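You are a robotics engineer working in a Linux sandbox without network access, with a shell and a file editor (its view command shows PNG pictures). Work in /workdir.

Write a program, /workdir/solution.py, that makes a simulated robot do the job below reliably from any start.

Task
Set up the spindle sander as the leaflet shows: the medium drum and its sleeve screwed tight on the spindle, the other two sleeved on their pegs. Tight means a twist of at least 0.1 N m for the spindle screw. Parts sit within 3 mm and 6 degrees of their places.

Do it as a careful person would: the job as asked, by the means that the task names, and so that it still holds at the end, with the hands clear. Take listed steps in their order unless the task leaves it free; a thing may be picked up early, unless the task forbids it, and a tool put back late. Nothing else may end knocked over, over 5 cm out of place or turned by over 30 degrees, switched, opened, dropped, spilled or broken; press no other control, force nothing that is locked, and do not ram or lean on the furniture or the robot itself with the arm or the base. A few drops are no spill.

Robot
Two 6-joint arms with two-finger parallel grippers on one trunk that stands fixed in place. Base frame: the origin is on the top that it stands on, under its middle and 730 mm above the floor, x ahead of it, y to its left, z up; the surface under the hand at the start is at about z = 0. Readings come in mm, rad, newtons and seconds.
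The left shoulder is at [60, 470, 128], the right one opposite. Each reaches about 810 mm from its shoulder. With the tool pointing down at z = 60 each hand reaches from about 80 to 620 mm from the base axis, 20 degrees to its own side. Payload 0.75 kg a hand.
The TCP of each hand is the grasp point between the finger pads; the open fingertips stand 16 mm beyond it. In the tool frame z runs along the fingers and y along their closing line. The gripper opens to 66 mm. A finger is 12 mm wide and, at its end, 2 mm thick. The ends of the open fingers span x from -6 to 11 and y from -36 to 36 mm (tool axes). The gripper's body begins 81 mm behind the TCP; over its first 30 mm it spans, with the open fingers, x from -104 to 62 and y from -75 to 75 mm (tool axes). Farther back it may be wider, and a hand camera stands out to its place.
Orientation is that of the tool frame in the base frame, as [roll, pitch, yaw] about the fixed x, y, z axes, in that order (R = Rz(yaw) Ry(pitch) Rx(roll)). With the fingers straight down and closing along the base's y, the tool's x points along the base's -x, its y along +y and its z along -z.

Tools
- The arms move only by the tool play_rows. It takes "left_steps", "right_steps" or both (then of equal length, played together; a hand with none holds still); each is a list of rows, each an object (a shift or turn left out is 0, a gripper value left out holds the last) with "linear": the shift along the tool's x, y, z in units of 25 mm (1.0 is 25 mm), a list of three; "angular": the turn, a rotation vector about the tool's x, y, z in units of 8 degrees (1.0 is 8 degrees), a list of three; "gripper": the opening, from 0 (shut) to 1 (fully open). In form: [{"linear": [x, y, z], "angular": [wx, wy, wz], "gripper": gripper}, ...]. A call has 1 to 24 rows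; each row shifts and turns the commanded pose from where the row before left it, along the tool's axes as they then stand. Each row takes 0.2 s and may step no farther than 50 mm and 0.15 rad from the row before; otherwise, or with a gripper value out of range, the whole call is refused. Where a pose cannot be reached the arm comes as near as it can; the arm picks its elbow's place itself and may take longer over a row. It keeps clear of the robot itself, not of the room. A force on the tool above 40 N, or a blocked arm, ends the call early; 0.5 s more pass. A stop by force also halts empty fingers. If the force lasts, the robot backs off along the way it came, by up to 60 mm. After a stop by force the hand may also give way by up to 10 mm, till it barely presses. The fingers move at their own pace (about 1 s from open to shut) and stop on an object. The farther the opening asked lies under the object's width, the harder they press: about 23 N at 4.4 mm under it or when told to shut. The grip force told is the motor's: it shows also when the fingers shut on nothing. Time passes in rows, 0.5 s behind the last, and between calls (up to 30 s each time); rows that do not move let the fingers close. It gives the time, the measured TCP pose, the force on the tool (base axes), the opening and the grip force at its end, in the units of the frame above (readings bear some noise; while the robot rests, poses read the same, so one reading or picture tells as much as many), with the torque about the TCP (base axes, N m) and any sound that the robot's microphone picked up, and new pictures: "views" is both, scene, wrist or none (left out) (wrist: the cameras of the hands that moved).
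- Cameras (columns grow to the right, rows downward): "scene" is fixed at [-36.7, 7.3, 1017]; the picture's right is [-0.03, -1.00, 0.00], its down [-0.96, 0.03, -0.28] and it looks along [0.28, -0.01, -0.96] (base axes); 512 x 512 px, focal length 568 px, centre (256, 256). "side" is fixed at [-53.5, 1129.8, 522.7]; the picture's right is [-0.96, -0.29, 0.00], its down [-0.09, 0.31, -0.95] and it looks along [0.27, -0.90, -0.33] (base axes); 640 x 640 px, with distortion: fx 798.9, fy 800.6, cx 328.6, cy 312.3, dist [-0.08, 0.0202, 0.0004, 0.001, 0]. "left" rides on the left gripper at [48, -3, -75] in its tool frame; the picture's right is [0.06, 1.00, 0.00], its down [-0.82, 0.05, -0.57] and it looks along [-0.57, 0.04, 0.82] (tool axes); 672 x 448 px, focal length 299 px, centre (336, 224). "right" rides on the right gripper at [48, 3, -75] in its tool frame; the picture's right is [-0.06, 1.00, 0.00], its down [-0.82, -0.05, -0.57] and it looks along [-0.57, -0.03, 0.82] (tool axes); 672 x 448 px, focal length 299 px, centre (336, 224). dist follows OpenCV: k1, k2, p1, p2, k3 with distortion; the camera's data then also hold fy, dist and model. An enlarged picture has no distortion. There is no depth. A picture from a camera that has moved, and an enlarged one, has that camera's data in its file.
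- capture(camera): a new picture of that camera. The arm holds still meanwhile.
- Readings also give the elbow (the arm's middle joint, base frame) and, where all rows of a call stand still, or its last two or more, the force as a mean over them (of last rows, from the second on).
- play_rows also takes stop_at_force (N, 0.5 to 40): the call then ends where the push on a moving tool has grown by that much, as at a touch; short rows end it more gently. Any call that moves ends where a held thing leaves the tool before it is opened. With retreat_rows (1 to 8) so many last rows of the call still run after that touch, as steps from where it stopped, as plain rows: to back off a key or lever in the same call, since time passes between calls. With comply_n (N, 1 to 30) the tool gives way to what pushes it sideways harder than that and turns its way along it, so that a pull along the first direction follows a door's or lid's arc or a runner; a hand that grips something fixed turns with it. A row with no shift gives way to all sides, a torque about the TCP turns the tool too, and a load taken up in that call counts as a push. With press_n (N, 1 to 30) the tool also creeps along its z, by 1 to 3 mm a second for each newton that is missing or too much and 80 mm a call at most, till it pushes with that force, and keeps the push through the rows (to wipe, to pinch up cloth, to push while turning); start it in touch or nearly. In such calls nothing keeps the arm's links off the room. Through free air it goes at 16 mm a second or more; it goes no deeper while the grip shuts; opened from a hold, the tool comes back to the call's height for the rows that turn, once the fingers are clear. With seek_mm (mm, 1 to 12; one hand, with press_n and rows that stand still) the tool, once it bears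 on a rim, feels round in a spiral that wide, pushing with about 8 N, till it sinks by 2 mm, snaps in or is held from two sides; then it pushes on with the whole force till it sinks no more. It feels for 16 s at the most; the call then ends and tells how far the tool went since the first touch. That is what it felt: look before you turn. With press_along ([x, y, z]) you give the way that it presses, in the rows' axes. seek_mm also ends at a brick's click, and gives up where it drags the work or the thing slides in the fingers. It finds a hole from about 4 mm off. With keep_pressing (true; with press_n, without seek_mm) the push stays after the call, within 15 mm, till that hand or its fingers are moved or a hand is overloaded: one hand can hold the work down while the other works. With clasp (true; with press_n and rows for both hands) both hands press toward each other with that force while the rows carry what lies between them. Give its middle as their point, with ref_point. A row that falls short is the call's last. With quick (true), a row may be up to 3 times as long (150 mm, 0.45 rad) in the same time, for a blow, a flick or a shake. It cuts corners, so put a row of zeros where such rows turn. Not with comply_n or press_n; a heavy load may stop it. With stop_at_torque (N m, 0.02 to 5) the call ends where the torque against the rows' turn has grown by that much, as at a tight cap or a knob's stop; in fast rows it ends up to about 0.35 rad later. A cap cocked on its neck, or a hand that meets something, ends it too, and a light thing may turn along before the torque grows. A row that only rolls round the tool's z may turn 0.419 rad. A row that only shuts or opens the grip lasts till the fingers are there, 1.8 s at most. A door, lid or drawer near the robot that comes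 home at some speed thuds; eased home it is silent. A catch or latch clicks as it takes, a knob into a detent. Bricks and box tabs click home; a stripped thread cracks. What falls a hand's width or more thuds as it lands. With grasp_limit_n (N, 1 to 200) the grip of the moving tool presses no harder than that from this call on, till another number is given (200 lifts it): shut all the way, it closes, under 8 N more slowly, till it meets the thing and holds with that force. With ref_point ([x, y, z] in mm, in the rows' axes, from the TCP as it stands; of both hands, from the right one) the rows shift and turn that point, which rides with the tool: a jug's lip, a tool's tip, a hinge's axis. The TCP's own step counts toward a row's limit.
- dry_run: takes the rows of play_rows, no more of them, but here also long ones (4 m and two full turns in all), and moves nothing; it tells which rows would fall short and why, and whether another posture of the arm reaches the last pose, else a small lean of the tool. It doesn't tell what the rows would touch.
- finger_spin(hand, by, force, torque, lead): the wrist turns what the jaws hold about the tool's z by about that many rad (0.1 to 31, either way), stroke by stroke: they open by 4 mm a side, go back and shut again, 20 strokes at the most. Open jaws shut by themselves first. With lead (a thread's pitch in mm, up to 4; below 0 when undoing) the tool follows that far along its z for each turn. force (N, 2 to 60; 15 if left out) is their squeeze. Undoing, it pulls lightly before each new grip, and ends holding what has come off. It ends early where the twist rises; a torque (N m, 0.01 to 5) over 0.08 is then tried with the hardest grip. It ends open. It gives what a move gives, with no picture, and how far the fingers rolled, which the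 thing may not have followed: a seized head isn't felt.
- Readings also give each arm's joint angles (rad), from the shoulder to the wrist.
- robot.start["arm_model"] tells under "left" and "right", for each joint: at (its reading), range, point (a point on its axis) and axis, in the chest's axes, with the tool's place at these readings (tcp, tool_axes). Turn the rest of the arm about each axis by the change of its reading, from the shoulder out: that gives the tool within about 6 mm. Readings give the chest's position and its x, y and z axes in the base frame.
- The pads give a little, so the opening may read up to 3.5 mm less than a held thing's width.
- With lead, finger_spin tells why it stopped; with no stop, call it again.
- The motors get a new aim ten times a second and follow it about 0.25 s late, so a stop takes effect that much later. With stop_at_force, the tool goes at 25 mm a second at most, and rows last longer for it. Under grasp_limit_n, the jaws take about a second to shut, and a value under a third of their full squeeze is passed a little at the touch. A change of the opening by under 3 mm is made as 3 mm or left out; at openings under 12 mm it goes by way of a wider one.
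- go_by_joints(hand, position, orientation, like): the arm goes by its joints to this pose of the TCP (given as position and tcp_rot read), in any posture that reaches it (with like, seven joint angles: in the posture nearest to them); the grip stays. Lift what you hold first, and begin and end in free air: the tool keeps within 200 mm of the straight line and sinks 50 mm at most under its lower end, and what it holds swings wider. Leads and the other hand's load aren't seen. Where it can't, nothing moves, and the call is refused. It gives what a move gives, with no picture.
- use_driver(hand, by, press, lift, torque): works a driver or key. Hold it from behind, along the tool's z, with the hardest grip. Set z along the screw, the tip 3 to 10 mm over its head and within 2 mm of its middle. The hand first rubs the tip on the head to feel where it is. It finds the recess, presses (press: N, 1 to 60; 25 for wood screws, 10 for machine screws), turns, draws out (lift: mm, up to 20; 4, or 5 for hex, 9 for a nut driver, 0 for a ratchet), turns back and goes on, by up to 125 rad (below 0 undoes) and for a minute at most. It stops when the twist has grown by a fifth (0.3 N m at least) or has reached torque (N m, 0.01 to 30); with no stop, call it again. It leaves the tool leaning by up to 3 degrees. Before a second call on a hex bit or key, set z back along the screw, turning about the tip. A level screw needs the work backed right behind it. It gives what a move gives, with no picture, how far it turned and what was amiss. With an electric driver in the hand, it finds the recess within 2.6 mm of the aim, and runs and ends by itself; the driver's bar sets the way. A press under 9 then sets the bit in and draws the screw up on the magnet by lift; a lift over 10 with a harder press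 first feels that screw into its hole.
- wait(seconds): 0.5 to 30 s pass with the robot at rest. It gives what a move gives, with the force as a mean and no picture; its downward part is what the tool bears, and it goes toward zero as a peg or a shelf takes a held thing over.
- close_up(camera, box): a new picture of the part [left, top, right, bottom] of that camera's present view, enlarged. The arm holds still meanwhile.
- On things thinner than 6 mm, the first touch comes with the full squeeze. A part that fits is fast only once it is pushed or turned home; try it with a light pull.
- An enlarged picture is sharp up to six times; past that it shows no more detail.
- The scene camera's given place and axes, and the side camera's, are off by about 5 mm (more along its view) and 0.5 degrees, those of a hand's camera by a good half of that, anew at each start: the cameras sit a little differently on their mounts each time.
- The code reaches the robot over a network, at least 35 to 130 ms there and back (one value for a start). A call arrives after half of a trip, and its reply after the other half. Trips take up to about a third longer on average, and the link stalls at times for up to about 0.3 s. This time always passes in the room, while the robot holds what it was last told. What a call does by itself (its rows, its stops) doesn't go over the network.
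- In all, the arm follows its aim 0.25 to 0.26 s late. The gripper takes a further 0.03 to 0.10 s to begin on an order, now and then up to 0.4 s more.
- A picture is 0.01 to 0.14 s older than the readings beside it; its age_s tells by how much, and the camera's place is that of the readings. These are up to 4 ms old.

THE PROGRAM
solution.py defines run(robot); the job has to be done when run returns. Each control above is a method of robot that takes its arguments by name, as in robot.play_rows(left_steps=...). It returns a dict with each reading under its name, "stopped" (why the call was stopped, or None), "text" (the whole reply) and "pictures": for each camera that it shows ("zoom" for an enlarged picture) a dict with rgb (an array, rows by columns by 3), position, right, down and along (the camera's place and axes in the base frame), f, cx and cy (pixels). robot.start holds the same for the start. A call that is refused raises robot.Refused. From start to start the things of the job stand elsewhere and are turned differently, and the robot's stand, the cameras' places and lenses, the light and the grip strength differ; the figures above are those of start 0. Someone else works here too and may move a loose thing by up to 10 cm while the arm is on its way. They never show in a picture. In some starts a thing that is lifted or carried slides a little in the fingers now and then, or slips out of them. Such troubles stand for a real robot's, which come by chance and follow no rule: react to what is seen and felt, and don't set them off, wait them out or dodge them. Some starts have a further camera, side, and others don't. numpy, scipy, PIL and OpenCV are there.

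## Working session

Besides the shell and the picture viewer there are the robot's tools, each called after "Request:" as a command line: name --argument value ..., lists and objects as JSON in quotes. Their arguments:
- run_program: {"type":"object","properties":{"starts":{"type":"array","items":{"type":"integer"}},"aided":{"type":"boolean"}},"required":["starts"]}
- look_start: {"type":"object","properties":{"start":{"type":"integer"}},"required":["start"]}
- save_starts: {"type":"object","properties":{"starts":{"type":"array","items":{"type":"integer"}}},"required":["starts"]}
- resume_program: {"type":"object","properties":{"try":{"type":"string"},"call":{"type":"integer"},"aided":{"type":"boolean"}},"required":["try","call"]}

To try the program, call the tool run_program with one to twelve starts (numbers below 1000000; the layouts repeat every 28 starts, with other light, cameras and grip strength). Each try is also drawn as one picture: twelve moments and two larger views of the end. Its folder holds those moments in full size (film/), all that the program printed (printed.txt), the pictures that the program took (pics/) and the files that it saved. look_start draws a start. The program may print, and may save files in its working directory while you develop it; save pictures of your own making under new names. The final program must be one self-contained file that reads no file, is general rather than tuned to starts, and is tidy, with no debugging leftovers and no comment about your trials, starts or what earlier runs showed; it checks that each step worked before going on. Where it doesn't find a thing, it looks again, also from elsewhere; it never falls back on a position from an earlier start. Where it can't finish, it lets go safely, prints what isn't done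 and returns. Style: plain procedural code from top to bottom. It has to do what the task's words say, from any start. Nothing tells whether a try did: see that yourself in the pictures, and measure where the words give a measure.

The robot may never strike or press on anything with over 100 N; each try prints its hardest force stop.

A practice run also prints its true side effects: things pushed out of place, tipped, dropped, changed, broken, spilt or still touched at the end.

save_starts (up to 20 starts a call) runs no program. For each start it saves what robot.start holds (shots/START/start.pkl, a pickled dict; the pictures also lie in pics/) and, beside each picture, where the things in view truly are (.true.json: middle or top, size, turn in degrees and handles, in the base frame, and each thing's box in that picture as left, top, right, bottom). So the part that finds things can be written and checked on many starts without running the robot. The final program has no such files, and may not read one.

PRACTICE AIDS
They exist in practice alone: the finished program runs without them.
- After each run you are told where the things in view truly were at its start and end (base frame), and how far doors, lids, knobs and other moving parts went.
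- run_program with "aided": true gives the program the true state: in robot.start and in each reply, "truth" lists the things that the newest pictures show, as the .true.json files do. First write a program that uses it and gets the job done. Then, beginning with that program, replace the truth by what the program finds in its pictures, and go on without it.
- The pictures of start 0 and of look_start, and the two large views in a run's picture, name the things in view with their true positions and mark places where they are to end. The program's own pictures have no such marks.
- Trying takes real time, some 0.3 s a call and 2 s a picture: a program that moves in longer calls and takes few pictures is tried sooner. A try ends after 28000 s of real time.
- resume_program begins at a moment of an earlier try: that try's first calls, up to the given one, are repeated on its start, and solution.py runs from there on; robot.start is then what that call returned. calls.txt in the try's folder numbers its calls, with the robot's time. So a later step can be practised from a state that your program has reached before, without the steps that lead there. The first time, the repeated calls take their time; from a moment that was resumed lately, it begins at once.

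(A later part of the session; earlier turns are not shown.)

Request:
run_program --starts '[140,141,143,144,146,147,148,150]'

```text
start 140: the program ran to its end; ended at 1114 s after 677 calls; force stops 0; side effects: none; picture: runs/046_start140/film.png
truly, at the start (base frame, mm): spindle sander middle [281.0, -39.0, 82.0], turned -89.0 degrees; bottom washer middle [354.0, 155.0, 23.0], turned -89.0 degrees; medium rubber drum middle [425.0, -25.0, 47.0], turned 12.0 degrees; medium sanding sleeve middle [309.0, 324.0, 47.0], turned -42.0 degrees; small rubber drum middle [164.0, -151.0, 47.0], turned 176.0 degrees; small sanding sleeve middle [293.0, -229.0, 47.0], turned 69.0 degrees; large rubber drum middle [180.0, -250.0, 47.0], turned 97.0 degrees; large sanding sleeve middle [416.0, -250.0, 47.0], turned -121.0 degrees; throat ring middle [347.0, 240.0, 26.0], turned -89.0 degrees; clamp disc middle [267.0, -320.0, 17.0], turned 31.0 degrees; spindle screw middle [266.0, 268.0, 16.0], turned 11.0 degrees; spindle sander board middle [321.0, -36.0, 12.0], turned -89.0 degrees; electric cross screwdriver middle [424.0, -374.0, 171.0], turned -89.0 degrees; way bar (green end pushed in: it drives in; red: o middle [420.0, -374.0, 120.0], slid to 5.0 (shut -5.0, open 5.0); electric cross screwdriver shaft middle [425.0, -374.0, 67.0], turned to -0.0 degrees (shut 0.0, open 360.0); spindle sander leaflet middle [600.0, 18.0, 133.0], turned -91.0 degrees
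truly, at the end (base frame, mm): spindle sander middle [281.0, -39.0, 82.0], turned -89.0 degrees; bottom washer middle [281.0, 9.0, 76.0], turned -37.0 degrees; medium rubber drum middle [280.0, 9.0, 114.0], turned 10.0 degrees; medium sanding sleeve middle [281.0, 9.0, 113.0], turned -54.0 degrees; small rubber drum middle [238.0, -129.0, 63.0], turned -157.0 degrees; small sanding sleeve middle [238.0, -129.0, 63.0], turned 31.0 degrees; large rubber drum middle [314.0, -128.0, 63.0], turned 115.0 degrees; large sanding sleeve middle [313.0, -129.0, 63.0], turned -111.0 degrees; throat ring middle [280.0, 9.0, 78.0], turned -69.0 degrees; clamp disc middle [280.0, 9.0, 153.0], turned 46.0 degrees; spindle screw middle [281.0, 9.0, 149.0], turned -114.0 degrees; electric cross screwdriver middle [424.0, -372.0, 171.0], turned -90.0 degrees; way bar (green end pushed in: it drives in; red: o middle [417.0, -373.0, 121.0], slid to 5.0 (shut -5.0, open 5.0); electric cross screwdriver shaft middle [421.0, -375.0, 67.0], turned to -2405.1 degrees (shut 0.0, open 360.0); tool block middle [421.0, -375.0, 47.0], turned -89.0 degrees
truly, parts that move: way bar (green end pushed in: it drives in; red: o slides from -5 (shut) to 5 (open) mm: 5 at the start, 5 to 5 on the way, 5 at the end; electric cross screwdriver shaft turns from 0 (shut) to 360 (open) degrees: -0 at the start, -2405.1 to -0 on the way, -2405.1 at the end
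The sander is set up.

start 141: the program ran to its end; ended at 1228 s after 743 calls; force stops 0; side effects: none; picture: runs/046_start141/film.png
truly, at the start (base frame, mm): spindle sander middle [179.0, 50.0, 80.0], turned -80.0 degrees; bottom washer middle [358.0, 212.0, 23.0], turned -90.0 degrees; medium rubber drum middle [342.0, 46.0, 47.0], turned -95.0 degrees; medium sanding sleeve middle [234.0, 245.0, 47.0], turned -39.0 degrees; small rubber drum middle [164.0, -136.0, 47.0], turned -31.0 degrees; small sanding sleeve middle [283.0, -169.0, 47.0], turned -25.0 degrees; large rubber drum middle [234.0, -257.0, 47.0], turned 125.0 degrees; large sanding sleeve middle [357.0, -213.0, 47.0], turned 116.0 degrees; throat ring middle [354.0, 297.0, 26.0], turned -90.0 degrees; clamp disc middle [421.0, 18.0, 17.0], turned 1.0 degrees; spindle screw middle [410.0, 339.0, 16.0], turned -92.0 degrees; spindle sander board middle [322.0, 22.0, 12.0], turned -90.0 degrees; electric cross screwdriver middle [419.0, -318.0, 171.0], turned -90.0 degrees; way bar (green end pushed in: it drives in; red: o middle [414.0, -318.0, 120.0], slid to 5.0 (shut -5.0, open 5.0); spindle sander leaflet middle [613.0, -12.0, 133.0], turned -93.0 degrees; electric cross screwdriver shaft middle [420.0, -318.0, 67.0], turned to -0.0 degrees (shut 0.0, open 360.0)
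truly, at the end (base frame, mm): spindle sander middle [178.0, 50.0, 80.0], turned -80.0 degrees; bottom washer middle [170.0, 97.0, 74.0], turned -88.0 degrees; medium rubber drum middle [168.0, 97.0, 111.0], turned -75.0 degrees; medium sanding sleeve middle [167.0, 97.0, 111.0], turned 34.0 degrees; small rubber drum middle [150.0, -46.0, 59.0], turned 67.0 degrees; small sanding sleeve middle [150.0, -45.0, 59.0], turned -52.0 degrees; large rubber drum middle [226.0, -33.0, 64.0], turned -73.0 degrees; large sanding sleeve middle [226.0, -33.0, 64.0], turned 109.0 degrees; throat ring middle [170.0, 96.0, 76.0], turned -96.0 degrees; clamp disc middle [165.0, 96.0, 151.0], turned 157.0 degrees; spindle screw middle [165.0, 97.0, 147.0], turned -78.0 degrees; electric cross screwdriver middle [415.0, -317.0, 171.0], turned -92.0 degrees; way bar (green end pushed in: it drives in; red: o middle [410.0, -317.0, 120.0], slid to 5.0 (shut -5.0, open 5.0); electric cross screwdriver shaft middle [415.0, -318.0, 67.0], turned to -2374.3 degrees (shut 0.0, open 360.0); tool block middle [415.0, -319.0, 47.0], turned -90.0 degrees
truly, parts that move: way bar (green end pushed in: it drives in; red: o slides from -5 (shut) to 5 (open) mm: 5 at the start, 5 to 5 on the way, 5 at the end; electric cross screwdriver shaft turns from 0 (shut) to 360 (open) degrees: -0 at the start, -2374.4 to -0 on the way, -2374.3 at the end
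The sander is set up.

start 143: the program ran to its end; ended at 1593 s after 918 calls; force stops 0; side effects: none; picture: runs/046_start143/film.png
truly, at the start (base frame, mm): spindle sander middle [227.0, 38.0, 82.0], turned -105.0 degrees; bottom washer middle [393.0, 162.0, 23.0], turned -92.0 degrees; medium rubber drum middle [484.0, 331.0, 47.0], turned -163.0 degrees; medium sanding sleeve middle [463.0, -9.0, 47.0], turned -157.0 degrees; small rubber drum middle [370.0, -353.0, 47.0], turned -63.0 degrees; small sanding sleeve middle [337.0, -158.0, 47.0], turned 133.0 degrees; large rubber drum middle [442.0, -134.0, 47.0], turned 59.0 degrees; large sanding sleeve middle [470.0, -237.0, 47.0], turned -157.0 degrees; throat ring middle [391.0, 247.0, 26.0], turned -92.0 degrees; clamp disc middle [231.0, -207.0, 17.0], turned -158.0 degrees; spindle screw middle [472.0, -77.0, 16.0], turned 20.0 degrees; electric cross screwdriver middle [436.0, -369.0, 171.0], turned -92.0 degrees; spindle sander board middle [351.0, -26.0, 12.0], turned -92.0 degrees; way bar (green end pushed in: it drives in; red: o middle [431.0, -369.0, 120.0], slid to 5.0 (shut -5.0, open 5.0); electric cross screwdriver shaft middle [437.0, -370.0, 67.0], turned to -0.0 degrees (shut 0.0, open 360.0); tool block middle [437.0, -370.0, 47.0], turned -92.0 degrees
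truly, at the end (base frame, mm): spindle sander middle [227.0, 38.0, 82.0], turned -105.0 degrees; bottom washer middle [240.0, 84.0, 76.0], turned -15.0 degrees; medium rubber drum middle [240.0, 84.0, 114.0], turned 166.0 degrees; medium sanding sleeve middle [240.0, 84.0, 113.0], turned -174.0 degrees; small rubber drum middle [161.0, -36.0, 63.0], turned 155.0 degrees; small sanding sleeve middle [161.0, -35.0, 63.0], turned 98.0 degrees; large rubber drum middle [236.0, -56.0, 63.0], turned 23.0 degrees; large sanding sleeve middle [236.0, -56.0, 63.0], turned 9.0 degrees; throat ring middle [240.0, 84.0, 78.0], turned -90.0 degrees; clamp disc middle [239.0, 84.0, 153.0], turned 56.0 degrees; spindle screw middle [240.0, 84.0, 149.0], turned 168.0 degrees; electric cross screwdriver middle [436.0, -370.0, 171.0], turned -93.0 degrees; way bar (green end pushed in: it drives in; red: o middle [430.0, -369.0, 121.0], slid to 5.0 (shut -5.0, open 5.0); electric cross screwdriver shaft middle [433.0, -369.0, 67.0], turned to -2390.8 degrees (shut 0.0, open 360.0); tool block middle [433.0, -369.0, 47.0], turned -92.0 degrees
truly, parts that move: way bar (green end pushed in: it drives in; red: o slides from -5 (shut) to 5 (open) mm: 5 at the start, 5 to 5 on the way, 5 at the end; electric cross screwdriver shaft turns from 0 (shut) to 360 (open) degrees: -0 at the start, -2390.8 to 0.6 on the way, -2390.8 at the end
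The sander is set up.

start 144: the program ran to its end; ended at 2156 s after 849 calls; force stops 0; side effects: none; picture: runs/046_start144/film.png
truly, at the start (base frame, mm): spindle sander middle [248.0, -7.0, 80.0], turned 10.0 degrees; bottom washer middle [398.0, 193.0, 23.0], turned -90.0 degrees; medium rubber drum middle [265.0, 207.0, 47.0], turned -83.0 degrees; medium sanding sleeve middle [506.0, 361.0, 47.0], turned 67.0 degrees; small rubber drum middle [457.0, 113.0, 47.0], turned -137.0 degrees; small sanding sleeve middle [281.0, -271.0, 47.0], turned -147.0 degrees; large rubber drum middle [485.0, 10.0, 47.0], turned 7.0 degrees; large sanding sleeve middle [413.0, -218.0, 47.0], turned -144.0 degrees; throat ring middle [394.0, 278.0, 26.0], turned -90.0 degrees; clamp disc middle [224.0, -224.0, 17.0], turned -21.0 degrees; spindle screw middle [506.0, 218.0, 16.0], turned 3.0 degrees; spindle sander board middle [362.0, 3.0, 12.0], turned -90.0 degrees; electric cross screwdriver middle [459.0, -337.0, 171.0], turned -90.0 degrees; way bar (green end pushed in: it drives in; red: o middle [455.0, -337.0, 120.0], slid to 5.0 (shut -5.0, open 5.0); electric cross screwdriver shaft middle [460.0, -337.0, 67.0], turned to -0.0 degrees (shut 0.0, open 360.0); tool block middle [460.0, -337.0, 47.0], turned -90.0 degrees
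truly, at the end (base frame, mm): spindle sander middle [248.0, -7.0, 80.0], turned 10.0 degrees; bottom washer middle [202.0, -16.0, 74.0], turned -140.0 degrees; medium rubber drum middle [201.0, -15.0, 111.0], turned 171.0 degrees; medium sanding sleeve middle [201.0, -16.0, 111.0], turned -18.0 degrees; small rubber drum middle [457.0, 113.0, 47.0], turned -137.0 degrees; small sanding sleeve middle [281.0, -271.0, 47.0], turned -147.0 degrees; large rubber drum middle [485.0, 10.0, 47.0], turned 7.0 degrees; large sanding sleeve middle [413.0, -218.0, 47.0], turned -144.0 degrees; throat ring middle [201.0, -16.0, 75.0], turned -164.0 degrees; clamp disc middle [200.0, -15.0, 150.0], turned 167.0 degrees; spindle screw middle [198.0, -12.0, 159.0], turned 54.0 degrees; electric cross screwdriver middle [459.0, -336.0, 171.0], turned -91.0 degrees; way bar (green end pushed in: it drives in; red: o middle [455.0, -337.0, 120.0], slid to 5.0 (shut -5.0, open 5.0); electric cross screwdriver shaft middle [460.0, -337.0, 67.0], turned to 0.3 degrees (shut 0.0, open 360.0); tool block middle [460.0, -337.0, 47.0], turned -90.0 degrees
truly, parts that move: way bar (green end pushed in: it drives in; red: o slides from -5 (shut) to 5 (open) mm: 5 at the start, 5 to 5 on the way, 5 at the end; electric cross screwdriver shaft turns from 0 (shut) to 360 (open) degrees: -0 at the start, -0.1 to 0.6 on the way, 0.3 at the end
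Not done: screw, tighten, large drum, small drum, large sleeve, small sleeve

start 146: the program ran to its end; ended at 999 s after 575 calls; force stops 0; side effects: none; picture: runs/046_start146/film.png
truly, at the start (base frame, mm): spindle sander middle [184.0, 66.0, 82.0], turned 70.0 degrees; bottom washer middle [360.0, 187.0, 23.0], turned -90.0 degrees; medium rubber drum middle [431.0, 151.0, 47.0], turned 28.0 degrees; medium sanding sleeve middle [440.0, 45.0, 47.0], turned -3.0 degrees; small rubber drum middle [228.0, -177.0, 47.0], turned -3.0 degrees; small sanding sleeve middle [299.0, -267.0, 47.0], turned 28.0 degrees; large rubber drum middle [427.0, -86.0, 47.0], turned -121.0 degrees; large sanding sleeve middle [338.0, -339.0, 47.0], turned 167.0 degrees; throat ring middle [354.0, 272.0, 26.0], turned -90.0 degrees; clamp disc middle [179.0, -244.0, 17.0], turned -26.0 degrees; spindle screw middle [455.0, 364.0, 16.0], turned 61.0 degrees; spindle sander board middle [327.0, -2.0, 12.0], turned -90.0 degrees; electric cross screwdriver middle [430.0, -342.0, 171.0], turned -90.0 degrees; way bar (green end pushed in: it drives in; red: o middle [425.0, -342.0, 121.0], slid to 5.0 (shut -5.0, open 5.0); spindle sander leaflet middle [617.0, 48.0, 133.0], turned -92.0 degrees; electric cross screwdriver shaft middle [430.0, -342.0, 67.0], turned to -0.0 degrees (shut 0.0, open 360.0)
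truly, at the end (base frame, mm): spindle sander middle [184.0, 67.0, 82.0], turned 70.0 degrees; bottom washer middle [169.0, 22.0, 75.0], turned -147.0 degrees; medium rubber drum middle [165.0, 22.0, 112.0], turned 12.0 degrees; medium sanding sleeve middle [164.0, 22.0, 111.0], turned 19.0 degrees; small rubber drum middle [260.0, 135.0, 72.0], turned -87.0 degrees; small sanding sleeve middle [260.0, 135.0, 71.0], turned -150.0 degrees; large rubber drum middle [187.0, 161.0, 64.0], turned -134.0 degrees; large sanding sleeve middle [180.0, 161.0, 117.0], turned -36.0 degrees; throat ring middle [168.0, 22.0, 76.0], turned -97.0 degrees; clamp disc middle [161.0, 21.0, 151.0], turned -42.0 degrees; spindle screw middle [161.0, 21.0, 147.0], turned -108.0 degrees; electric cross screwdriver middle [427.0, -341.0, 171.0], turned -91.0 degrees; way bar (green end pushed in: it drives in; red: o middle [422.0, -342.0, 121.0], slid to 5.0 (shut -5.0, open 5.0); electric cross screwdriver shaft middle [426.0, -342.0, 67.0], turned to -2500.0 degrees (shut 0.0, open 360.0); tool block middle [426.0, -343.0, 47.0], turned -89.0 degrees
truly, parts that move: way bar (green end pushed in: it drives in; red: o slides from -5 (shut) to 5 (open) mm: 5 at the start, 5 to 5 on the way, 5 at the end; electric cross screwdriver shaft turns from 0 (shut) to 360 (open) degrees: -0 at the start, -2500 to 0.4 on the way, -2500 at the end
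The sander is set up.

start 147: the program ran to its end; ended at 1324 s after 767 calls; force stops 0; side effects: none; picture: runs/046_start147/film.png
truly, at the start (base frame, mm): spindle sander middle [291.0, 53.0, 82.0], turned -90.0 degrees; bottom washer middle [366.0, 245.0, 23.0], turned -90.0 degrees; medium rubber drum middle [479.0, 388.0, 47.0], turned -174.0 degrees; medium sanding sleeve middle [453.0, 98.0, 47.0], turned 73.0 degrees; small rubber drum middle [180.0, 86.0, 47.0], turned 88.0 degrees; small sanding sleeve middle [354.0, -286.0, 47.0], turned -91.0 degrees; large rubber drum middle [447.0, -21.0, 47.0], turned -172.0 degrees; large sanding sleeve middle [279.0, -182.0, 47.0], turned -34.0 degrees; throat ring middle [361.0, 330.0, 26.0], turned -90.0 degrees; clamp disc middle [459.0, -92.0, 17.0], turned 140.0 degrees; spindle screw middle [429.0, 150.0, 16.0], turned 49.0 degrees; electric cross screwdriver middle [430.0, -284.0, 171.0], turned -90.0 degrees; way bar (green end pushed in: it drives in; red: o middle [426.0, -284.0, 120.0], slid to 5.0 (shut -5.0, open 5.0); electric cross screwdriver shaft middle [431.0, -285.0, 67.0], turned to -0.0 degrees (shut 0.0, open 360.0); spindle sander board middle [331.0, 55.0, 12.0], turned -90.0 degrees; tool block middle [431.0, -285.0, 47.0], turned -90.0 degrees
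truly, at the end (base frame, mm): spindle sander middle [291.0, 53.0, 82.0], turned -90.0 degrees; bottom washer middle [291.0, 100.0, 76.0], turned -52.0 degrees; medium rubber drum middle [291.0, 100.0, 114.0], turned 173.0 degrees; medium sanding sleeve middle [292.0, 100.0, 113.0], turned 67.0 degrees; small rubber drum middle [246.0, -37.0, 63.0], turned -118.0 degrees; small sanding sleeve middle [246.0, -36.0, 63.0], turned -50.0 degrees; large rubber drum middle [323.0, -37.0, 63.0], turned -98.0 degrees; large sanding sleeve middle [323.0, -38.0, 63.0], turned -26.0 degrees; throat ring middle [291.0, 100.0, 78.0], turned -107.0 degrees; clamp disc middle [291.0, 100.0, 153.0], turned 164.0 degrees; spindle screw middle [291.0, 100.0, 149.0], turned 98.0 degrees; electric cross screwdriver middle [425.0, -286.0, 171.0], turned -91.0 degrees; way bar (green end pushed in: it drives in; red: o middle [421.0, -286.0, 120.0], slid to 5.0 (shut -5.0, open 5.0); electric cross screwdriver shaft middle [427.0, -286.0, 67.0], turned to -2445.4 degrees (shut 0.0, open 360.0); tool block middle [428.0, -285.0, 47.0], turned -90.0 degrees
truly, parts that move: way bar (green end pushed in: it drives in; red: o slides from -5 (shut) to 5 (open) mm: 5 at the start, 5 to 5 on the way, 5 at the end; electric cross screwdriver shaft turns from 0 (shut) to 360 (open) degrees: -0 at the start, -2445.6 to -0 on the way, -2445.4 at the end
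The sander is set up.

start 148: the program ran to its end; ended at 839 s after 505 calls; force stops 0; side effects: none; picture: runs/046_start148/film.png
truly, at the start (base frame, mm): spindle sander middle [343.0, -47.0, 82.0], turned -89.0 degrees; bottom washer middle [414.0, 146.0, 23.0], turned -89.0 degrees; medium rubber drum middle [315.0, 231.0, 47.0], turned 139.0 degrees; medium sanding sleeve middle [498.0, 34.0, 47.0], turned -132.0 degrees; small rubber drum middle [301.0, -338.0, 47.0], turned 46.0 degrees; small sanding sleeve middle [175.0, -201.0, 15.0], turned 91.0 degrees; large rubber drum middle [467.0, -218.0, 47.0], turned 177.0 degrees; large sanding sleeve middle [386.0, -371.0, 47.0], turned -161.0 degrees; throat ring middle [408.0, 231.0, 26.0], turned -89.0 degrees; clamp disc middle [440.0, -299.0, 17.0], turned -172.0 degrees; spindle screw middle [534.0, -38.0, 16.0], turned 4.0 degrees; spindle sander board middle [383.0, -44.0, 12.0], turned -89.0 degrees; electric cross screwdriver middle [487.0, -382.0, 171.0], turned -89.0 degrees; way bar (green end pushed in: it drives in; red: o middle [482.0, -382.0, 120.0], slid to 5.0 (shut -5.0, open 5.0); electric cross screwdriver shaft middle [488.0, -382.0, 67.0], turned to -0.0 degrees (shut 0.0, open 360.0); tool block middle [488.0, -382.0, 47.0], turned -89.0 degrees
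truly, at the end (base frame, mm): spindle sander middle [343.0, -47.0, 82.0], turned -89.0 degrees; bottom washer middle [342.0, 0.0, 76.0], turned -62.0 degrees; medium rubber drum middle [342.0, 0.0, 114.0], turned 71.0 degrees; medium sanding sleeve middle [342.0, 1.0, 113.0], turned -133.0 degrees; small rubber drum middle [299.0, -137.0, 63.0], turned 71.0 degrees; small sanding sleeve middle [299.0, -137.0, 63.0], turned -32.0 degrees; large rubber drum middle [377.0, -136.0, 63.0], turned -135.0 degrees; large sanding sleeve middle [377.0, -136.0, 63.0], turned -104.0 degrees; throat ring middle [342.0, 1.0, 78.0], turned -118.0 degrees; clamp disc middle [342.0, 0.0, 153.0], turned 9.0 degrees; electric cross screwdriver middle [484.0, -380.0, 171.0], turned -90.0 degrees; way bar (green end pushed in: it drives in; red: o middle [479.0, -381.0, 120.0], slid to 5.0 (shut -5.0, open 5.0); electric cross screwdriver shaft middle [484.0, -383.0, 67.0], turned to -2366.8 degrees (shut 0.0, open 360.0); tool block middle [484.0, -383.0, 47.0], turned -89.0 degrees
truly, parts that move: way bar (green end pushed in: it drives in; red: o slides from -5 (shut) to 5 (open) mm: 5 at the start, 5 to 5 on the way, 5 at the end; electric cross screwdriver shaft turns from 0 (shut) to 360 (open) degrees: -0 at the start, -2366.8 to 0.9 on the way, -2366.8 at the end
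The sander is set up.

start 150: the program ran to its end; ended at 1289 s after 647 calls; force stops 0; side effects: sd drum large on the floor; picture: runs/046_start150/film.png
truly, at the start (base frame, mm): spindle sander middle [229.0, 40.0, 79.0], turned -157.0 degrees; bottom washer middle [423.0, 175.0, 23.0], turned -90.0 degrees; medium rubber drum middle [466.0, -78.0, 47.0], turned -115.0 degrees; medium sanding sleeve middle [462.0, 360.0, 47.0], turned -15.0 degrees; small rubber drum middle [532.0, -69.0, 47.0], turned 43.0 degrees; small sanding sleeve middle [405.0, -310.0, 47.0], turned -170.0 degrees; large rubber drum middle [487.0, 97.0, 47.0], turned -83.0 degrees; large sanding sleeve middle [407.0, -237.0, 47.0], turned -122.0 degrees; throat ring middle [418.0, 260.0, 26.0], turned -90.0 degrees; clamp disc middle [225.0, -141.0, 15.0], turned -168.0 degrees; spindle screw middle [363.0, 304.0, 16.0], turned 156.0 degrees; spindle sander board middle [388.0, -15.0, 12.0], turned -90.0 degrees; electric cross screwdriver middle [487.0, -354.0, 171.0], turned -90.0 degrees; way bar (green end pushed in: it drives in; red: o middle [482.0, -354.0, 120.0], slid to 5.0 (shut -5.0, open 5.0); spindle sander leaflet middle [677.0, 9.0, 133.0], turned -88.0 degrees; electric cross screwdriver shaft middle [488.0, -355.0, 67.0], turned to -0.0 degrees (shut 0.0, open 360.0)
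truly, at the end (base frame, mm): spindle sander middle [229.0, 40.0, 79.0], turned -157.0 degrees; bottom washer middle [272.0, 58.0, 75.0], turned -23.0 degrees; medium rubber drum middle [270.0, 59.0, 113.0], turned -72.0 degrees; medium sanding sleeve middle [271.0, 59.0, 112.0], turned -69.0 degrees; small rubber drum middle [532.0, -69.0, 47.0], turned 43.0 degrees; small sanding sleeve middle [405.0, -310.0, 47.0], turned -170.0 degrees; large rubber drum middle [643.0, 409.0, -705.0], turned 171.0 degrees; large sanding sleeve middle [407.0, -237.0, 47.0], turned -122.0 degrees; throat ring middle [273.0, 58.0, 77.0], turned -128.0 degrees; clamp disc middle [269.0, 58.0, 152.0], turned -165.0 degrees; spindle screw middle [269.0, 58.0, 148.0], turned -68.0 degrees; electric cross screwdriver middle [483.0, -357.0, 171.0], turned -90.0 degrees; way bar (green end pushed in: it drives in; red: o middle [479.0, -356.0, 120.0], slid to 5.0 (shut -5.0, open 5.0); electric cross screwdriver shaft middle [485.0, -355.0, 67.0], turned to -2347.9 degrees (shut 0.0, open 360.0); tool block middle [485.0, -355.0, 47.0], turned -90.0 degrees
truly, parts that move: way bar (green end pushed in: it drives in; red: o slides from -5 (shut) to 5 (open) mm: 5 at the start, 5 to 5 on the way, 5 at the end; electric cross screwdriver shaft turns from 0 (shut) to 360 (open) degrees: -0 at the start, -2347.9 to -0 on the way, -2347.9 at the end
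Not done: large drum, small drum, large sleeve, small sleeve
```

```bash
cd /workdir && cat src/f_look.py src/i_work.py
```

```text
# ---------------------------------------------------------------- looking through a hand's camera

def snap(arm, around=None, radius=0):
    """A picture from the hand's camera with the fingers masked, enlarged to a ball if one is given."""
    view = tool_now(arm) @ arm.mount
    size = np.array(arm.camera.free.shape[::-1])
    half = middle = size / 2
    if radius:
        around = carry(invert(view), around)
        half = half * np.clip(radius * arm.camera.f / around[2] / half[1], 1 / 5.5, 1)
        middle = np.clip(project(arm.camera, around), half, size - half)
    corners = np.r_[middle - half, middle + half].round().astype(int).tolist()
    pic = as_picture(arm.robot.close_up(camera=arm.hand, box=corners)['pictures']['zoom'])
    pic.view, pic.bare = view, pic.free.copy()
    mask_fingers(pic, arm.mount, arm.width)
    return pic


def find_sander(cell, pic, expected, reach):
    """The sander's pose as a picture shows it, searched within reach pixels of the expected one, or None.

    If the outline fits poorly there, it is searched more widely and turned as well.
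    """
    def outline(eye):
        return sander_edges(eye, cell.fitted, pic.held[0] if pic.held else '')

    guess, share = invert(pic.view) @ expected, 0
    if reach < 40:
        start = slide_outline(pic, [guess], outline, reach) if reach else guess
        pose, share, count = fit_outline(pic, start, outline, [5, 5, 5, 0.005, 0.005, 0.005])
    if share < 0.8:
        turns = [(0, 0, a * DEG) for a in (-7, -3.5, 0, 3.5, 7)]
        for scale in (1, 0.93, 1.07):
            start = slide_outline(pic, variants(guess, np.zeros(3), [scale], turns), outline, max(reach, 44))
            start = fit_outline(pic, start, outline, [20, 20, 20, 0.08, 0.08, 0.08], (12, 10, 8, 6))[0]
            other = fit_outline(pic, start, outline, [5, 5, 5, 0.02, 0.02, 0.02])
            if share == 0 or other[1] > share + 0.06:
                log('  wide', round(share, 2), round(other[1], 2))  #DBG
                pose, share, count = other
    log('  sander', show('sander', pic, [(pose, outline, True)] + ([(pic.held[1], lambda e: part_edges(pic.held[0], e), False)] if pic.held else [])), round(share, 2), count, (pic.view @ pose)[:3, 3] - expected[:3, 3], turn_vector((pic.view @ pose)[:3, :3] @ expected[:3, :3].T) / DEG)  #DBG
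    return pic.view @ pose if share > 0.58 and count > 30 else None


def fit_mount(arm, pic):
    """How far the camera sits off its nominal mount, in six numbers, from the fingers' outline, or None."""
    bare = Record(**{**vars(pic), 'free': pic.bare, 'maps': None})
    edges, tip = finger_edges(arm.width), frame(origin=FINGER_TIP)
    edges[:, :3] -= FINGER_TIP
    guesses = variants(invert(nominal_mount(arm.hand)) @ tip, np.zeros(3), np.linspace(0.88, 1.12, 9))
    pose, share, _ = max((fit_outline(bare, slide_outline(bare, [guess], lambda eye: edges, 30), lambda eye: edges,
                                      [4, 4, 4, 0.008, 0.008, 0.008]) for guess in guesses), key=lambda found: found[1])
    if share < .85: log('  mount', show('mount', bare, [(pose, lambda eye: edges, True)]), round(share, 2), (tip @ invert(pose))[:3, 3])  #DBG
    step = invert(nominal_mount(arm.hand)) @ tip @ invert(pose)
    return np.r_[step[:3, 3], turn_vector(step[:3, :3])] if share > 0.75 else None


def camera_over(arm, place, heading, slant, height):
    """The tool's pose at which its camera looks at a place from that height, slanting toward the heading."""
    axes = pointing_down(heading, slant - 35 * DEG)
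    eye = place + height * np.array([-np.cos(heading) * np.tan(slant), -np.sin(heading) * np.tan(slant), 1])
    return frame(axes, eye - axes @ arm.mount[:3, 3])


def calibration_poses(cell, arm, count):
    """Tool poses that show the sander from well apart."""
    solids, shape, choices = solids_of(cell, arm), hand_shape(FULL_OPENING), []
    middle = carry(cell.sander, [30, 0, 0])
    for heading in heading_from(arm.hand, middle) + np.arange(-120, 121, 20) * DEG:
        for slant in np.array([12, 25, 38, 50, 58]) * DEG:
            q = joints_of(arm.hand, camera_over(arm, middle, heading, slant, 235))
            if joint_room(q) > 0.05 and clearance(solids, arm.hand, q, shape) > 40:
                choices.append((slant, q))
    steep = max(40 * DEG, min(slant for slant, _ in choices) + 10 * DEG)
    choices = [q for slant, q in choices if slant < steep]
    chosen = [min(choices, key=lambda q: abs(q[5]) + abs(q[3]))]
    while len(chosen) < count:
        chosen.append(max(choices, key=lambda q: min(np.linalg.norm((q - c) * [2, 2, 2, 2, 2, 1]) for c in chosen)))
    return [tool_of(arm.hand, q) for q in chosen[:1] + sorted(chosen[1:], key=lambda q: q[5])]


def solve_calibration(cell, views, mounts, start):
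    """The joint offsets, camera mounts and sander pose that best explain the views taken so far."""
    doubt = np.r_[OFFSET_DOUBT, MOUNT_DOUBT, OFFSET_DOUBT, MOUNT_DOUBT, SANDER_DOUBT]

    def apply(x):
        for arm, part in zip(cell.arms, (x * doubt)[:18].reshape(2, 9)):
            arm.offsets = part[:6]
            arm.mount = frame(turn(part[6:]), FINGER_TIP - turn(part[6:]) @ FINGER_TIP) @ mounts[arm.hand]
        cell.sander = start @ nudge((x * doubt)[18:])

    def residuals(x):
        apply(x)
        errors = [invert(cell.sander) @ tool_of(arm.hand, q + arm.offsets) @ arm.mount @ seen for arm, q, seen in views]
        gap = sander_gap(cell.board, shifted(cell.sander, (start - cell.sander)[:3, 3] * [1, 1, 0]))
        return np.concatenate([x, [gap / 1.5]] + [np.r_[e[:3, 3] / 0.8, turn_vector(e[:3, :3]) / 0.005] for e in errors])

    found = least_squares(residuals, np.zeros(24), loss='soft_l1', f_scale=2, ftol=1e-4)
    apply(found.x)
    if len(views) in (5, 10): log('  calib', (found.x * doubt)[:18] / DEG, cell.sander[:3, 3], cell.sander[:2, 2] / DEG, 'worst', np.abs(found.fun[25:]).reshape(-1, 6).max(1))  #DBG


def calibrate(cell):
    """Looks at the sander with each hand. Returns whether both saw it often enough."""
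    views, mounts, start = [], {arm.hand: arm.mount for arm in cell.arms}, cell.sander
    for arm in cell.arms[::-1]:
        steps, seen = [], 0
        for goal in calibration_poses(cell, arm, 5):
            travel(cell, arm, goal, FULL_OPENING)
            pic = snap(arm)
            steps += [step for step in [fit_mount(arm, pic)] if step is not None]
            sander = find_sander(cell, pic, cell.sander, 90 if seen < 2 else 44)
            if steps:
                mounts[arm.hand] = nominal_mount(arm.hand) @ nudge(np.median(steps, axis=0))
            if sander is not None:
                seen += 1
                views.append((arm, arm.q, invert(pic.view) @ sander))
                solve_calibration(cell, views, mounts, start)
        park(cell, arm)
        if seen < 2:
            return False
    shift = (cell.sander - start)[:3, 3] * [1, 1, 0]
    cell.scene_shift, cell.board = cell.scene_shift + shift, shifted(cell.board, shift)
    cell.stand = cell.driver = stand_on(cell.board)
    cell.leaflet = None if cell.leaflet is None else shifted(cell.leaflet, shift)
    cell.parts = {name: shifted(pose, shift) for name, pose in cell.parts.items()}
    return True


def fit_part(pic, name, guess, doubt, reach, width=None):
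    """A part's pose in the camera's frame and the share of its outline that fits, searched within reach mm.

    With a width, the part is the one in the fingers, which squeeze a soft part out of round.
    """
    part, loose = PARTS[name], width is None
    pivot = UP * (part.h / 2 if loose else part.grip)
    oval = np.array([1, 1 if loose or part.h < 30 else min(1, (width + PAD_GIVE) / 2 / part.r), 1])

    def outline(eye):
        return part_edges(name, eye / oval + pivot) * np.tile(oval, 2) - np.r_[pivot, 0, 0, 0]

    DBG.outline = lambda e: outline(e - pivot) + np.r_[pivot, 0, 0, 0]  #DBG
    pose = guess @ frame(origin=pivot)
    depth = max(pose[2, 3], 40)
    turns = [np.zeros(3)] + [np.eye(3)[axis] * share * doubt[3 + axis] for axis in (0, 1)
                             for share in (-1, -0.5, 0.5, 1) if doubt[3 + axis] > 0.05]
    scales = 1 + np.linspace(-1, 1, 3) * min(reach, doubt[2], 6) / depth
    pose = slide_outline(pic, variants(pose, np.zeros(3), scales, turns), outline,
                         int(np.clip(reach * pic.f / depth, 4, 70)), loose)
    first = np.clip(1.5 * pic.f / depth, 4, 10)
    pose, share, _ = fit_outline(pic, pose, outline, doubt, (first, 0.7 * first, 0.5 * first, 2, 2), loose)
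    for step in (0.03, 0.015):
        for start in variants(pose, np.zeros(3), 1 + np.array([-step, step]) * min(1, doubt[2] / 4)):
            other, other_share, _ = fit_outline(pic, slide_outline(pic, [start], outline, 6, loose), outline, doubt,
                                                (3, 2, 2), loose)
            if other_share > share + 0.02:
                pose, share = other, other_share
    return pose @ frame(origin=-pivot), share


def find_part(arm, name, expected, reach, least=0.55):
    """A loose part's pose from a close look at where it is expected, or None."""
    part, middle, slant = PARTS[name], middle_of(name, expected), abs(expected[2, 2])
    pic = snap(arm, middle, np.hypot(part.r, part.h / 2) + reach + 6)
    tilts = [0.01, 0.01] if slant > UPRIGHT else [0.12, 0.1 if slant > 0.3 else 0.02]
    tries = [fit_part(pic, name, invert(pic.view) @ expected, [*[reach / 2 + 2] * 3, *tilts, 0.001], reach)]
    if name == 'screw' and slant < 0.3:
        guesses = variants(expected, part.h / 2 * UP, turns=[(a * DEG, 0, 0) for a in range(-15, 16, 5)])
        start = slide_body(from_above(pic, middle, reach + 22, 0.5), name, guesses, 2 * reach)[0]
        tries.append(fit_part(pic, name, invert(pic.view) @ start, [3, 3, 3, 0.05, 0.02, 0.001], 2))
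    if slant > 0.3 and tries[0][1] < 0.75:
        pose, share = fit_part(pic, name, tries[0][0], [3, 3, 3, 0.3, 0.3, 0.001], 5)
        tries += [(pose, share)] * int(share > tries[0][1] + 0.1)
    pose, share = max(tries, key=lambda fit: fit[1] - 0.015 * abs(middle_of(name, pic.view @ fit[0])[2] - middle[2]))
    log('  part', name, show('part', pic, [(pose, lambda e: part_edges(name, e), True)]), round(share, 2), carry(pic.view @ pose, [0, 0, part.h / 2]), carry(pic.view @ pose, [0, 0, part.h / 2]) - carry(expected, [0, 0, part.h / 2]), (pic.view @ pose)[:3, 2], np.round([t[1] for t in tries], 2))  #DBG
    return pic.view @ pose if share > least else None


def shows_colour(pic, name, top):
    """Whether a fair share of a part's top face, given by its pose in the camera's frame, has the part's colour."""
    part = PARTS[name]
    usual, spread = np.float32(COLOURS[part.colour])
    pixels = project(pic, carry(top, circle_edges([0, 0, 0], (part.r + part.bore) / 2, 40)[:, :3]))
    tint = np.log(sample(pic.image, pixels[None])[0] + 3) @ TINT + COLOURS['steel'][0]
    DBG.colour = np.mean(np.linalg.norm(((tint - usual) / (spread + 0.1))[:, 1:], axis=1) < 2)  #DBG
    return part.colour in ('steel', 'black') or np.mean(np.linalg.norm(((tint - usual) / (spread + 0.1))[:, 1:], axis=1) < 2) > 0.2


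def find_on_post(cell, arm, name):
    """A part's pose on its spindle or peg as the hand's camera shows it from above, and its height over its seat."""
    part = PARTS[name]
    sander = find_sander(cell, snap(arm), cell.sander, 24)
    if sander is None:
        return None, np.inf
    seat = seat_pose(sander, name)
    pic = snap(arm, carry(seat, (part.h + 5) * UP), part.r + 18)

    def outline(eye):
        edges = part_edges(name, eye + part.h * UP)
        edges = edges[edges[:, 2] > (0 if name == 'screw' else part.h - 4)]
        if name in ('washer', 'throat ring'):
            post = SPINDLE_RADIUS if name == 'washer' else PARTS['medium sleeve'].r
            edges = edges[~behind_cylinder(edges[:, :3], eye + part.h * UP, post + 1, 0, SPINDLE_TOP - HOLE_FLOOR)]
        if name == 'screw':
            edges = edges[edges[:, 2] > SHANK_LENGTH - 4]
        return edges - np.r_[part.h * UP, 0, 0, 0]

    tops = [invert(pic.view) @ seat @ frame(origin=(part.h + height) * UP)
            for height in (0, 3, 6, 9, 13, 18, 24, 31, 39, 48, 58) if height < part.entry - part.seat[2] + 8]
    tries = [fit_outline(pic, slide_outline(pic, [top], outline, int(1.5 * pic.f / top[2, 3]) + 2), outline,
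                         [1, 1, 2, 0.02, 0.02, 0.001], (4, 3, 2)) for top in tops]
    heights = [(invert(seat) @ pic.view @ top)[2, 3] - part.h for top, _, _ in tries]
    best = np.argmax([share - 0.1 * (abs(height) > SEATED) for (_, share, _), height in zip(tries, heights)])
    log('  post', name, show('post', pic, [(tries[best][0], outline, True)]), round(tries[best][1], 2), (invert(seat) @ pic.view @ tries[best][0])[:3, 3] - part.h * UP, np.round([t[1] for t in tries][:5], 2), np.round(heights[:5], 1))  #DBG
    if tries[best][1] < 0.45 or not shows_colour(pic, name, tries[best][0]):
        log('  not on post', shows_colour(pic, name, tries[best][0]))  #DBG
        return None, np.inf
    return pic.view @ tries[best][0] @ frame(origin=-part.h * UP), heights[best]


def measure_grasp(arm):
    """Measures from a close look how the held part sits in the fingers. Returns whether it was seen there."""
    name, part = arm.held, PARTS[arm.held]
    guess, cocked = invert(arm.mount) @ arm.grasp, 0.18 if name == 'screw' else 0.01
    pic = snap(arm, carry(tool_now(arm) @ arm.grasp, 0.6 * part.h * UP), np.hypot(part.r, part.h / 2) + 8)
    pose, share = fit_part(pic, name, guess, [1.5, 0.4, 1.5, cocked, 0.015, 0.001], 3, arm.width)
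    if share < 0.8:
        swivels = range(-60, 61, 20) if name == 'screw' and share < 0.7 else [0]
        starts = variants(guess, part.grip * UP, turns=[(0, angle * DEG, 0) for angle in swivels])
        other = max((fit_part(pic, name, start, [5, 0.4, 5, cocked + 0.02, 0.2, 0.001], 14, arm.width)
                     for start in starts), key=lambda found: found[1])
        if other[1] > share + 0.1:
            pose, share = other
    log('  held', name, show('held', pic, [(pose, DBG.outline, False)]), round(share, 2), (invert(guess) @ pose)[:3, 3], turn_vector((invert(guess) @ pose)[:3, :3]) / DEG, 'y', carry(arm.mount @ pose, [0, 0, PARTS[name].grip])[1].round(2))  #DBG
    if share > 0.45:
        arm.grasp = arm.mount @ pose
    return share > 0.45


def grasp_unchanged(arm, pic):
    """Whether a picture shows the held part where it was measured."""
    known = invert(arm.mount) @ arm.grasp
    pose, share = fit_part(pic, arm.held, known, [1, 0.4, 1, 0.01, 0.03, 0.001], 3, arm.width)
    ends = [[0, 0, 0], [0, 0, PARTS[arm.held].h]]
    moved = np.abs(project(pic, carry(pose, ends)) - project(pic, carry(known, ends))).max()
    if not (share > 0.45 and moved < 1.8): log('  changed', round(share, 2), round(moved, 1))  #DBG
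    return share > 0.45 and moved < 1.8


# ---------------------------------------------------------------- picking and fitting

def miss_of(arm, goal, point):
    """The way from a point of the tool to where the goal pose has it."""
    return carry(goal, point) - carry(tool_now(arm), point)


def sink(arm, goal, point, axis=UP, push=5):
    """Lowers the tool along an axis to a pose or till it pushes with that force. Returns how far it stays short."""
    free = arm.force @ axis
    beyond = max(-2.5, (goal - tool_aimed(arm))[:3, 3] @ axis)
    for step in range(10):
        if not go_straight(arm, shifted(goal, -beyond * axis), 6):
            break
        short = -miss_of(arm, goal, point) @ axis
        log('   sink', round(beyond, 1), round(short, 1), arm.force)  #DBG
        if short < 0.7 or arm.force @ axis - free > push or beyond > 12:
            break
        lag = arm.aim - arm.trim - arm.q
        arm.trim = arm.trim + 0.35 * np.clip(lag, -0.012, 0.012) * [0, 1, 0, 0, 0, 0]
        beyond += np.clip(0.4 * short, 1, 3)
    return -miss_of(arm, goal, point) @ axis


def rise(arm, height, axis=UP, step=12):
    """Lifts the tool along an axis, as far as the arm reaches. Returns whether the move ran to its end."""
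    tool = tool_aimed(arm)
    return go_straight(arm, shifted(tool, min(height, max(headroom(arm.hand, tool, axis), 10)) * axis), step)


def holding(arm, name):
    if name == 'screw':
        return SHANK_RADIUS < arm.width < PARTS[name].h + 3
    return -5 < arm.width - 2 * THINGS[name].r < 2


def shift_of(name, old, new):
    """How far a part's ends have moved between two poses."""
    ends = [[0, 0, 0], [0, 0, max(PARTS[name].h, PARTS[name].r)]]
    a, b = carry(old, ends), carry(new, ends)
    return min(np.linalg.norm(a - other, axis=1).max() for other in ([b, b[::-1]] if PARTS[name].h > 30 else [b]))


def look_over(cell, arm, name):
    """Updates the map from a hand's camera. Returns how far things round the named part stood off it, or None."""
    part, seen = PARTS[name], spot_parts(cell, snap(arm), loose_names(cell), 0.45)
    expected = seen.pop(name, cell.parts[name])
    pose = find_part(arm, name, expected, 12, 0.7)
    if pose is None:
        pic = snap(arm, middle_of(name, expected), np.hypot(part.r, part.h / 2) + 45)
        pose = spot_parts(cell, pic, [name], 0.25, name if foot_level(name, expected) > BOARD_TOP + 11 else None).get(name)
        log('  over', show('over', pic, [(invert(pic.view) @ (expected if pose is None else pose), lambda e: part_edges(name, e), True)]), np.sort([c[0] for c in DBG.choices])[::-1][:3])  #DBG
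    if pose is not None:
        seen[name] = pose
    log('  shifts', {n: round(shift_of(n, cell.parts[n], p)) for n, p in seen.items() if n in cell.parts})  #DBG
    shifts = [shift_of(other, cell.parts[other], pose) if other in cell.parts else np.inf for other, pose in seen.items()
              if np.linalg.norm(pose[:3, 3] - expected[:3, 3]) < 130]
    cell.parts.update(seen)
    return max(shifts) if name in seen else None


def viewpoint(cell, place):
    """The arm and the tool's pose from which a camera looks down on a place most easily. The pose may be None."""
    solids, shape, choices = solids_of(cell), hand_shape(FULL_OPENING), []
    for arm in cell.arms:
        for heading in heading_from(arm.hand, place) + np.arange(-90, 91, 30) * DEG:
            for slant in np.array([12, 25, 38, 50]) * DEG:
                tool = camera_over(arm, place, heading, slant, 250)
                choices.append((pose_cost(solids, arm.hand, tool, (-25, 0), shape) + 2 * slant, arm, tool))
    cost, arm, tool = min(choices, key=lambda choice: choice[0])
    return arm, tool if cost < np.inf else None


def bring_hand(cell, arm, tool):
    """Parks the other arm and takes this one's open hand to a pose. Returns whether it got there."""
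    for other in cell.arms:
        if other is not arm:
            park(cell, other)
    return travel(cell, arm, tool, FULL_OPENING)


def approach(cell, name, away_from):
    """Brings a hand over a part. Returns the plan for it, or None if the part is not where the map has it."""
    for attempt in range(5):
        plan = plan_move(cell, name, away_from)
        if plan.cost < np.inf:
            log('plan', name, round(plan.cost, 1), plan.arm.hand, round(plan.lean / DEG), DBG.t, '' if plan.rest is None else plan.rest[:3, 2:].T.ravel())  #DBG
            arm, view = plan.arm, look_pose(solids_of(cell, but=name), plan.arm.hand, plan.tool)
        else:
            log('no plan', name)  #DBG
            arm, view = viewpoint(cell, middle_of(name, cell.parts[name]))
            if view is None or attempt:
                break
        if not bring_hand(cell, arm, view):
            shun(cell, arm, plan.tool if plan.cost < np.inf else view)
            continue
        shift = look_over(cell, arm, name)
        if shift is None:
            return None
        if shift < 7 and plan.cost < np.inf:
            break
    return plan


def reach_for(arm, name, pose, tool):
    """Guides the open fingers round a part. Returns its pose as last seen, or None if they did not get there."""
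    part, way = PARTS[name], way_out(tool)
    top = carry(pose, [[0, 0, 0], [0, 0, part.h]])[:, 2].max() + part.r * np.hypot(*pose[:2, 2])
    hover = top + 9 - tip_level(tool)
    grasp, leeway = invert(pose) @ tool, [1.0, 2.0] if name == 'screw' else [2.0, min(2.0, 31.2 - part.r)]
    for height, reach in ((hover + 25, 9), (hover, 4)):
        if not come_down(arm, shifted(tool, min(height, headroom(arm.hand, tool, way)) * way), 0.9):
            return None
        pose = find_part(arm, name, pose, reach)
        if pose is None:
            return None
        tool = off_the_ground(name, pose, pose @ grasp)
    set_opening(arm, opening_for(name))
    for attempt in range(6):
        miss = miss_of(arm, tool, part.pad)
        log('  pick miss', np.array([miss @ np.cross(way, tool[:3, 1]), miss @ tool[:3, 1], miss @ way + hover]))  #DBG
        if abs(miss @ tool[:3, 1]) < leeway[1] and abs(miss @ np.cross(way, tool[:3, 1])) < leeway[0]:
            break
        if not come_down(arm, shifted(tool, hover * way)):
            return None
    short = sink(arm, tool, part.pad, way)
    log('  at grasp', miss_of(arm, tool, part.pad), arm.force, DBG.t)  #DBG
    return pose if short < 3 else None


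def pick(cell, arm, name, pose, tool):
    """Takes a part with the planned grasp. Returns whether the hand holds it, lifted."""
    pose = reach_for(arm, name, pose, tool)
    if pose is not None:
        set_opening(arm, 0, grasp_limit_n=PARTS[name].squeeze)
        log('  width', round(arm.width - 2 * PARTS[name].r, 1), DBG.reply[arm.hand + '_gripper_force'])  #DBG
        if holding(arm, name):
            arm.held, arm.grasp = name, invert(tool_now(arm)) @ pose
            if abs(arm.grasp[1, 2]) < 0.2:
                arm.grasp = frame(about_y(np.arctan2(arm.grasp[0, 2], arm.grasp[2, 2])), arm.grasp[:3, 3] * [1, 0, 1])
            del cell.parts[name]
            rise(arm, 100, pose[:3, 2] if pose[2, 2] > 0.99 else UP)
            if holding(arm, name):
                return True
        arm.held = None
        set_opening(arm, opening_for(name))
    shun(cell, arm, tool)
    rise(arm, 80, way_out(tool))
    return False


def put_down(cell, arm, rest=None):
    """Sets the held part down in that pose or, failing that, wherever is easiest, and lets it go."""
    name = arm.held
    if name in PARTS and holding(arm, name) and abs(arm.grasp[1, 2]) < 0.3:
        measure_grasp(arm)
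    for attempt in range(4):
        solids = solids_of(cell)
        if not holding(arm, name):
            break
        if rest is None or rest_cost(solids, arm.hand, name, arm.grasp, rest) == np.inf:
            rest = min(((extra + rest_cost(solids, arm.hand, name, arm.grasp, rest), rest)
                        for extra, group in rest_choices(cell, solids, name) for rest in group), key=lambda choice: choice[0])[1]
        tool = off_the_ground(name, rest, rest @ invert(arm.grasp))
        log('put down', name, rest[:3, 3], rest[:3, 2], rest_cost(solids, arm.hand, name, arm.grasp, rest))  #DBG
        if travel(cell, arm, shifted(tool, 50 * UP)) and come_down(arm, shifted(tool, 12 * UP), 0.9):
            sink(arm, shifted(tool, -3 * UP), THINGS[name].pad, push=4)
            rest = shifted(rest, (tool_now(arm) @ arm.grasp - rest)[:3, 3] * [1, 1, 0])
            if name in PARTS:
                cell.parts[name] = rest
            else:
                cell.driver = rest
            break
        shun(cell, arm, tool)
        rise(arm, 40)
        rest = None
    arm.held = None
    set_opening(arm, opening_for(name))
    rise(arm, 100)


def tool_for(arm, seat):
    """The tool's pose that puts the held part on a seat while turning it as little as can be."""
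    axes = tool_aimed(arm)[:3, :3] @ arm.grasp[:3, :3]
    return frame(swing(axes[:, 2], seat[:3, 2]) @ axes, seat[:3, 3]) @ invert(arm.grasp)


def sight(cell, arm, sander, reach):
    """The sander's pose from a new picture; None if that is unclear or the held part has turned or gone."""
    pic, axis = snap(arm), arm.grasp[:3, 2]
    held = holding(arm, arm.held) and (grasp_unchanged(arm, pic) or measure_grasp(arm))
    if not held or angle_between(axis, arm.grasp[:3, 2]) > 8 * DEG:
        return None
    pic.held = arm.held, invert(arm.mount) @ arm.grasp
    return find_sander(cell, pic, sander, reach)


def held_on(arm, sander, name):
    """The held part's pose over its seat, with heights counted as on the sander."""
    return invert(seat_pose(sander, name, 0)) @ tool_now(arm) @ arm.grasp


def enter(cell, arm, name):
    """Guides the held part's lower end over its post. Returns the sander's pose as last seen, or None on failure."""
    part, sander = PARTS[name], cell.sander
    for attempt, (height, gain, reach) in enumerate([(20, 1.0, 24), (9, 0.8, 6)] + [(4.5, 0.6, 0)] * 14, -2):
        if not come_down(arm, tool_for(arm, seat_pose(sander, name, part.entry + height)), gain):
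            return None
        sander = sight(cell, arm, sander, reach)
        if sander is None:
            return None
        miss = np.hypot(*held_on(arm, sander, name)[:2, 3])
        if attempt >= 0: over = held_on(arm, sander, name); log(' hover', over[:3, 3] - part.entry * UP, over[:2, 2] / DEG, arm.force)  #DBG
        if attempt > 1 and miss > 8:
            return None
        if attempt >= 0 and miss < 0.7 + 0.05 * attempt:
            level = max(release_level(name, arm.grasp), part.entry - 6)
            sink(arm, tool_for(arm, seat_pose(sander, name, level)), arm.grasp[:3, 3], sander[:3, 2])
            sander = sight(cell, arm, sander, 0)
            if sander is not None: over = held_on(arm, sander, name); log(' entered', over[:3, 3] - part.entry * UP, over[:2, 2] / DEG, arm.force)  #DBG
            if sander is None or held_on(arm, sander, name)[2, 3] < min(level + 3.2, part.entry - 0.5):
                return sander
    return None


def fit_on(cell, arm, name, seat):
    """Carries the held part to a pose on its seat and lets it go there. Returns whether it got that far."""
    part, axis = PARTS[name], cell.sander[:3, 2]
    above = shifted(seat, (part.entry + 35 - release_level(name, arm.grasp)) * axis) @ invert(arm.grasp)
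    sander = enter(cell, arm, name) if travel(cell, arm, above) else None
    if sander is None:
        return False
    level = release_level(name, arm.grasp)
    goal, deep = tool_for(arm, seat_pose(sander, name, level)), held_on(arm, sander, name)[2, 3] > level + 10
    if deep and not go_straight(arm, shifted(goal, 6 * axis), 5, stop_at_force=18):
        return False
    short = sink(arm, goal, arm.grasp[:3, 3], axis)
    over = held_on(arm, sander, name); log(' down', round(short, 1), over[:3, 3] - part.seat[2] * UP, over[:2, 2] / DEG, arm.force)  #DBG
    if short > 8:
        return False
    set_opening(arm, 2 * part.r + 6)
    arm.held = None
    tip = carry(invert(sander) @ tool_now(arm), FINGER_TIP)
    rise(arm, max(part.entry, part.seat[2] + part.h) + 25 - tip[2], axis)
    return True
```

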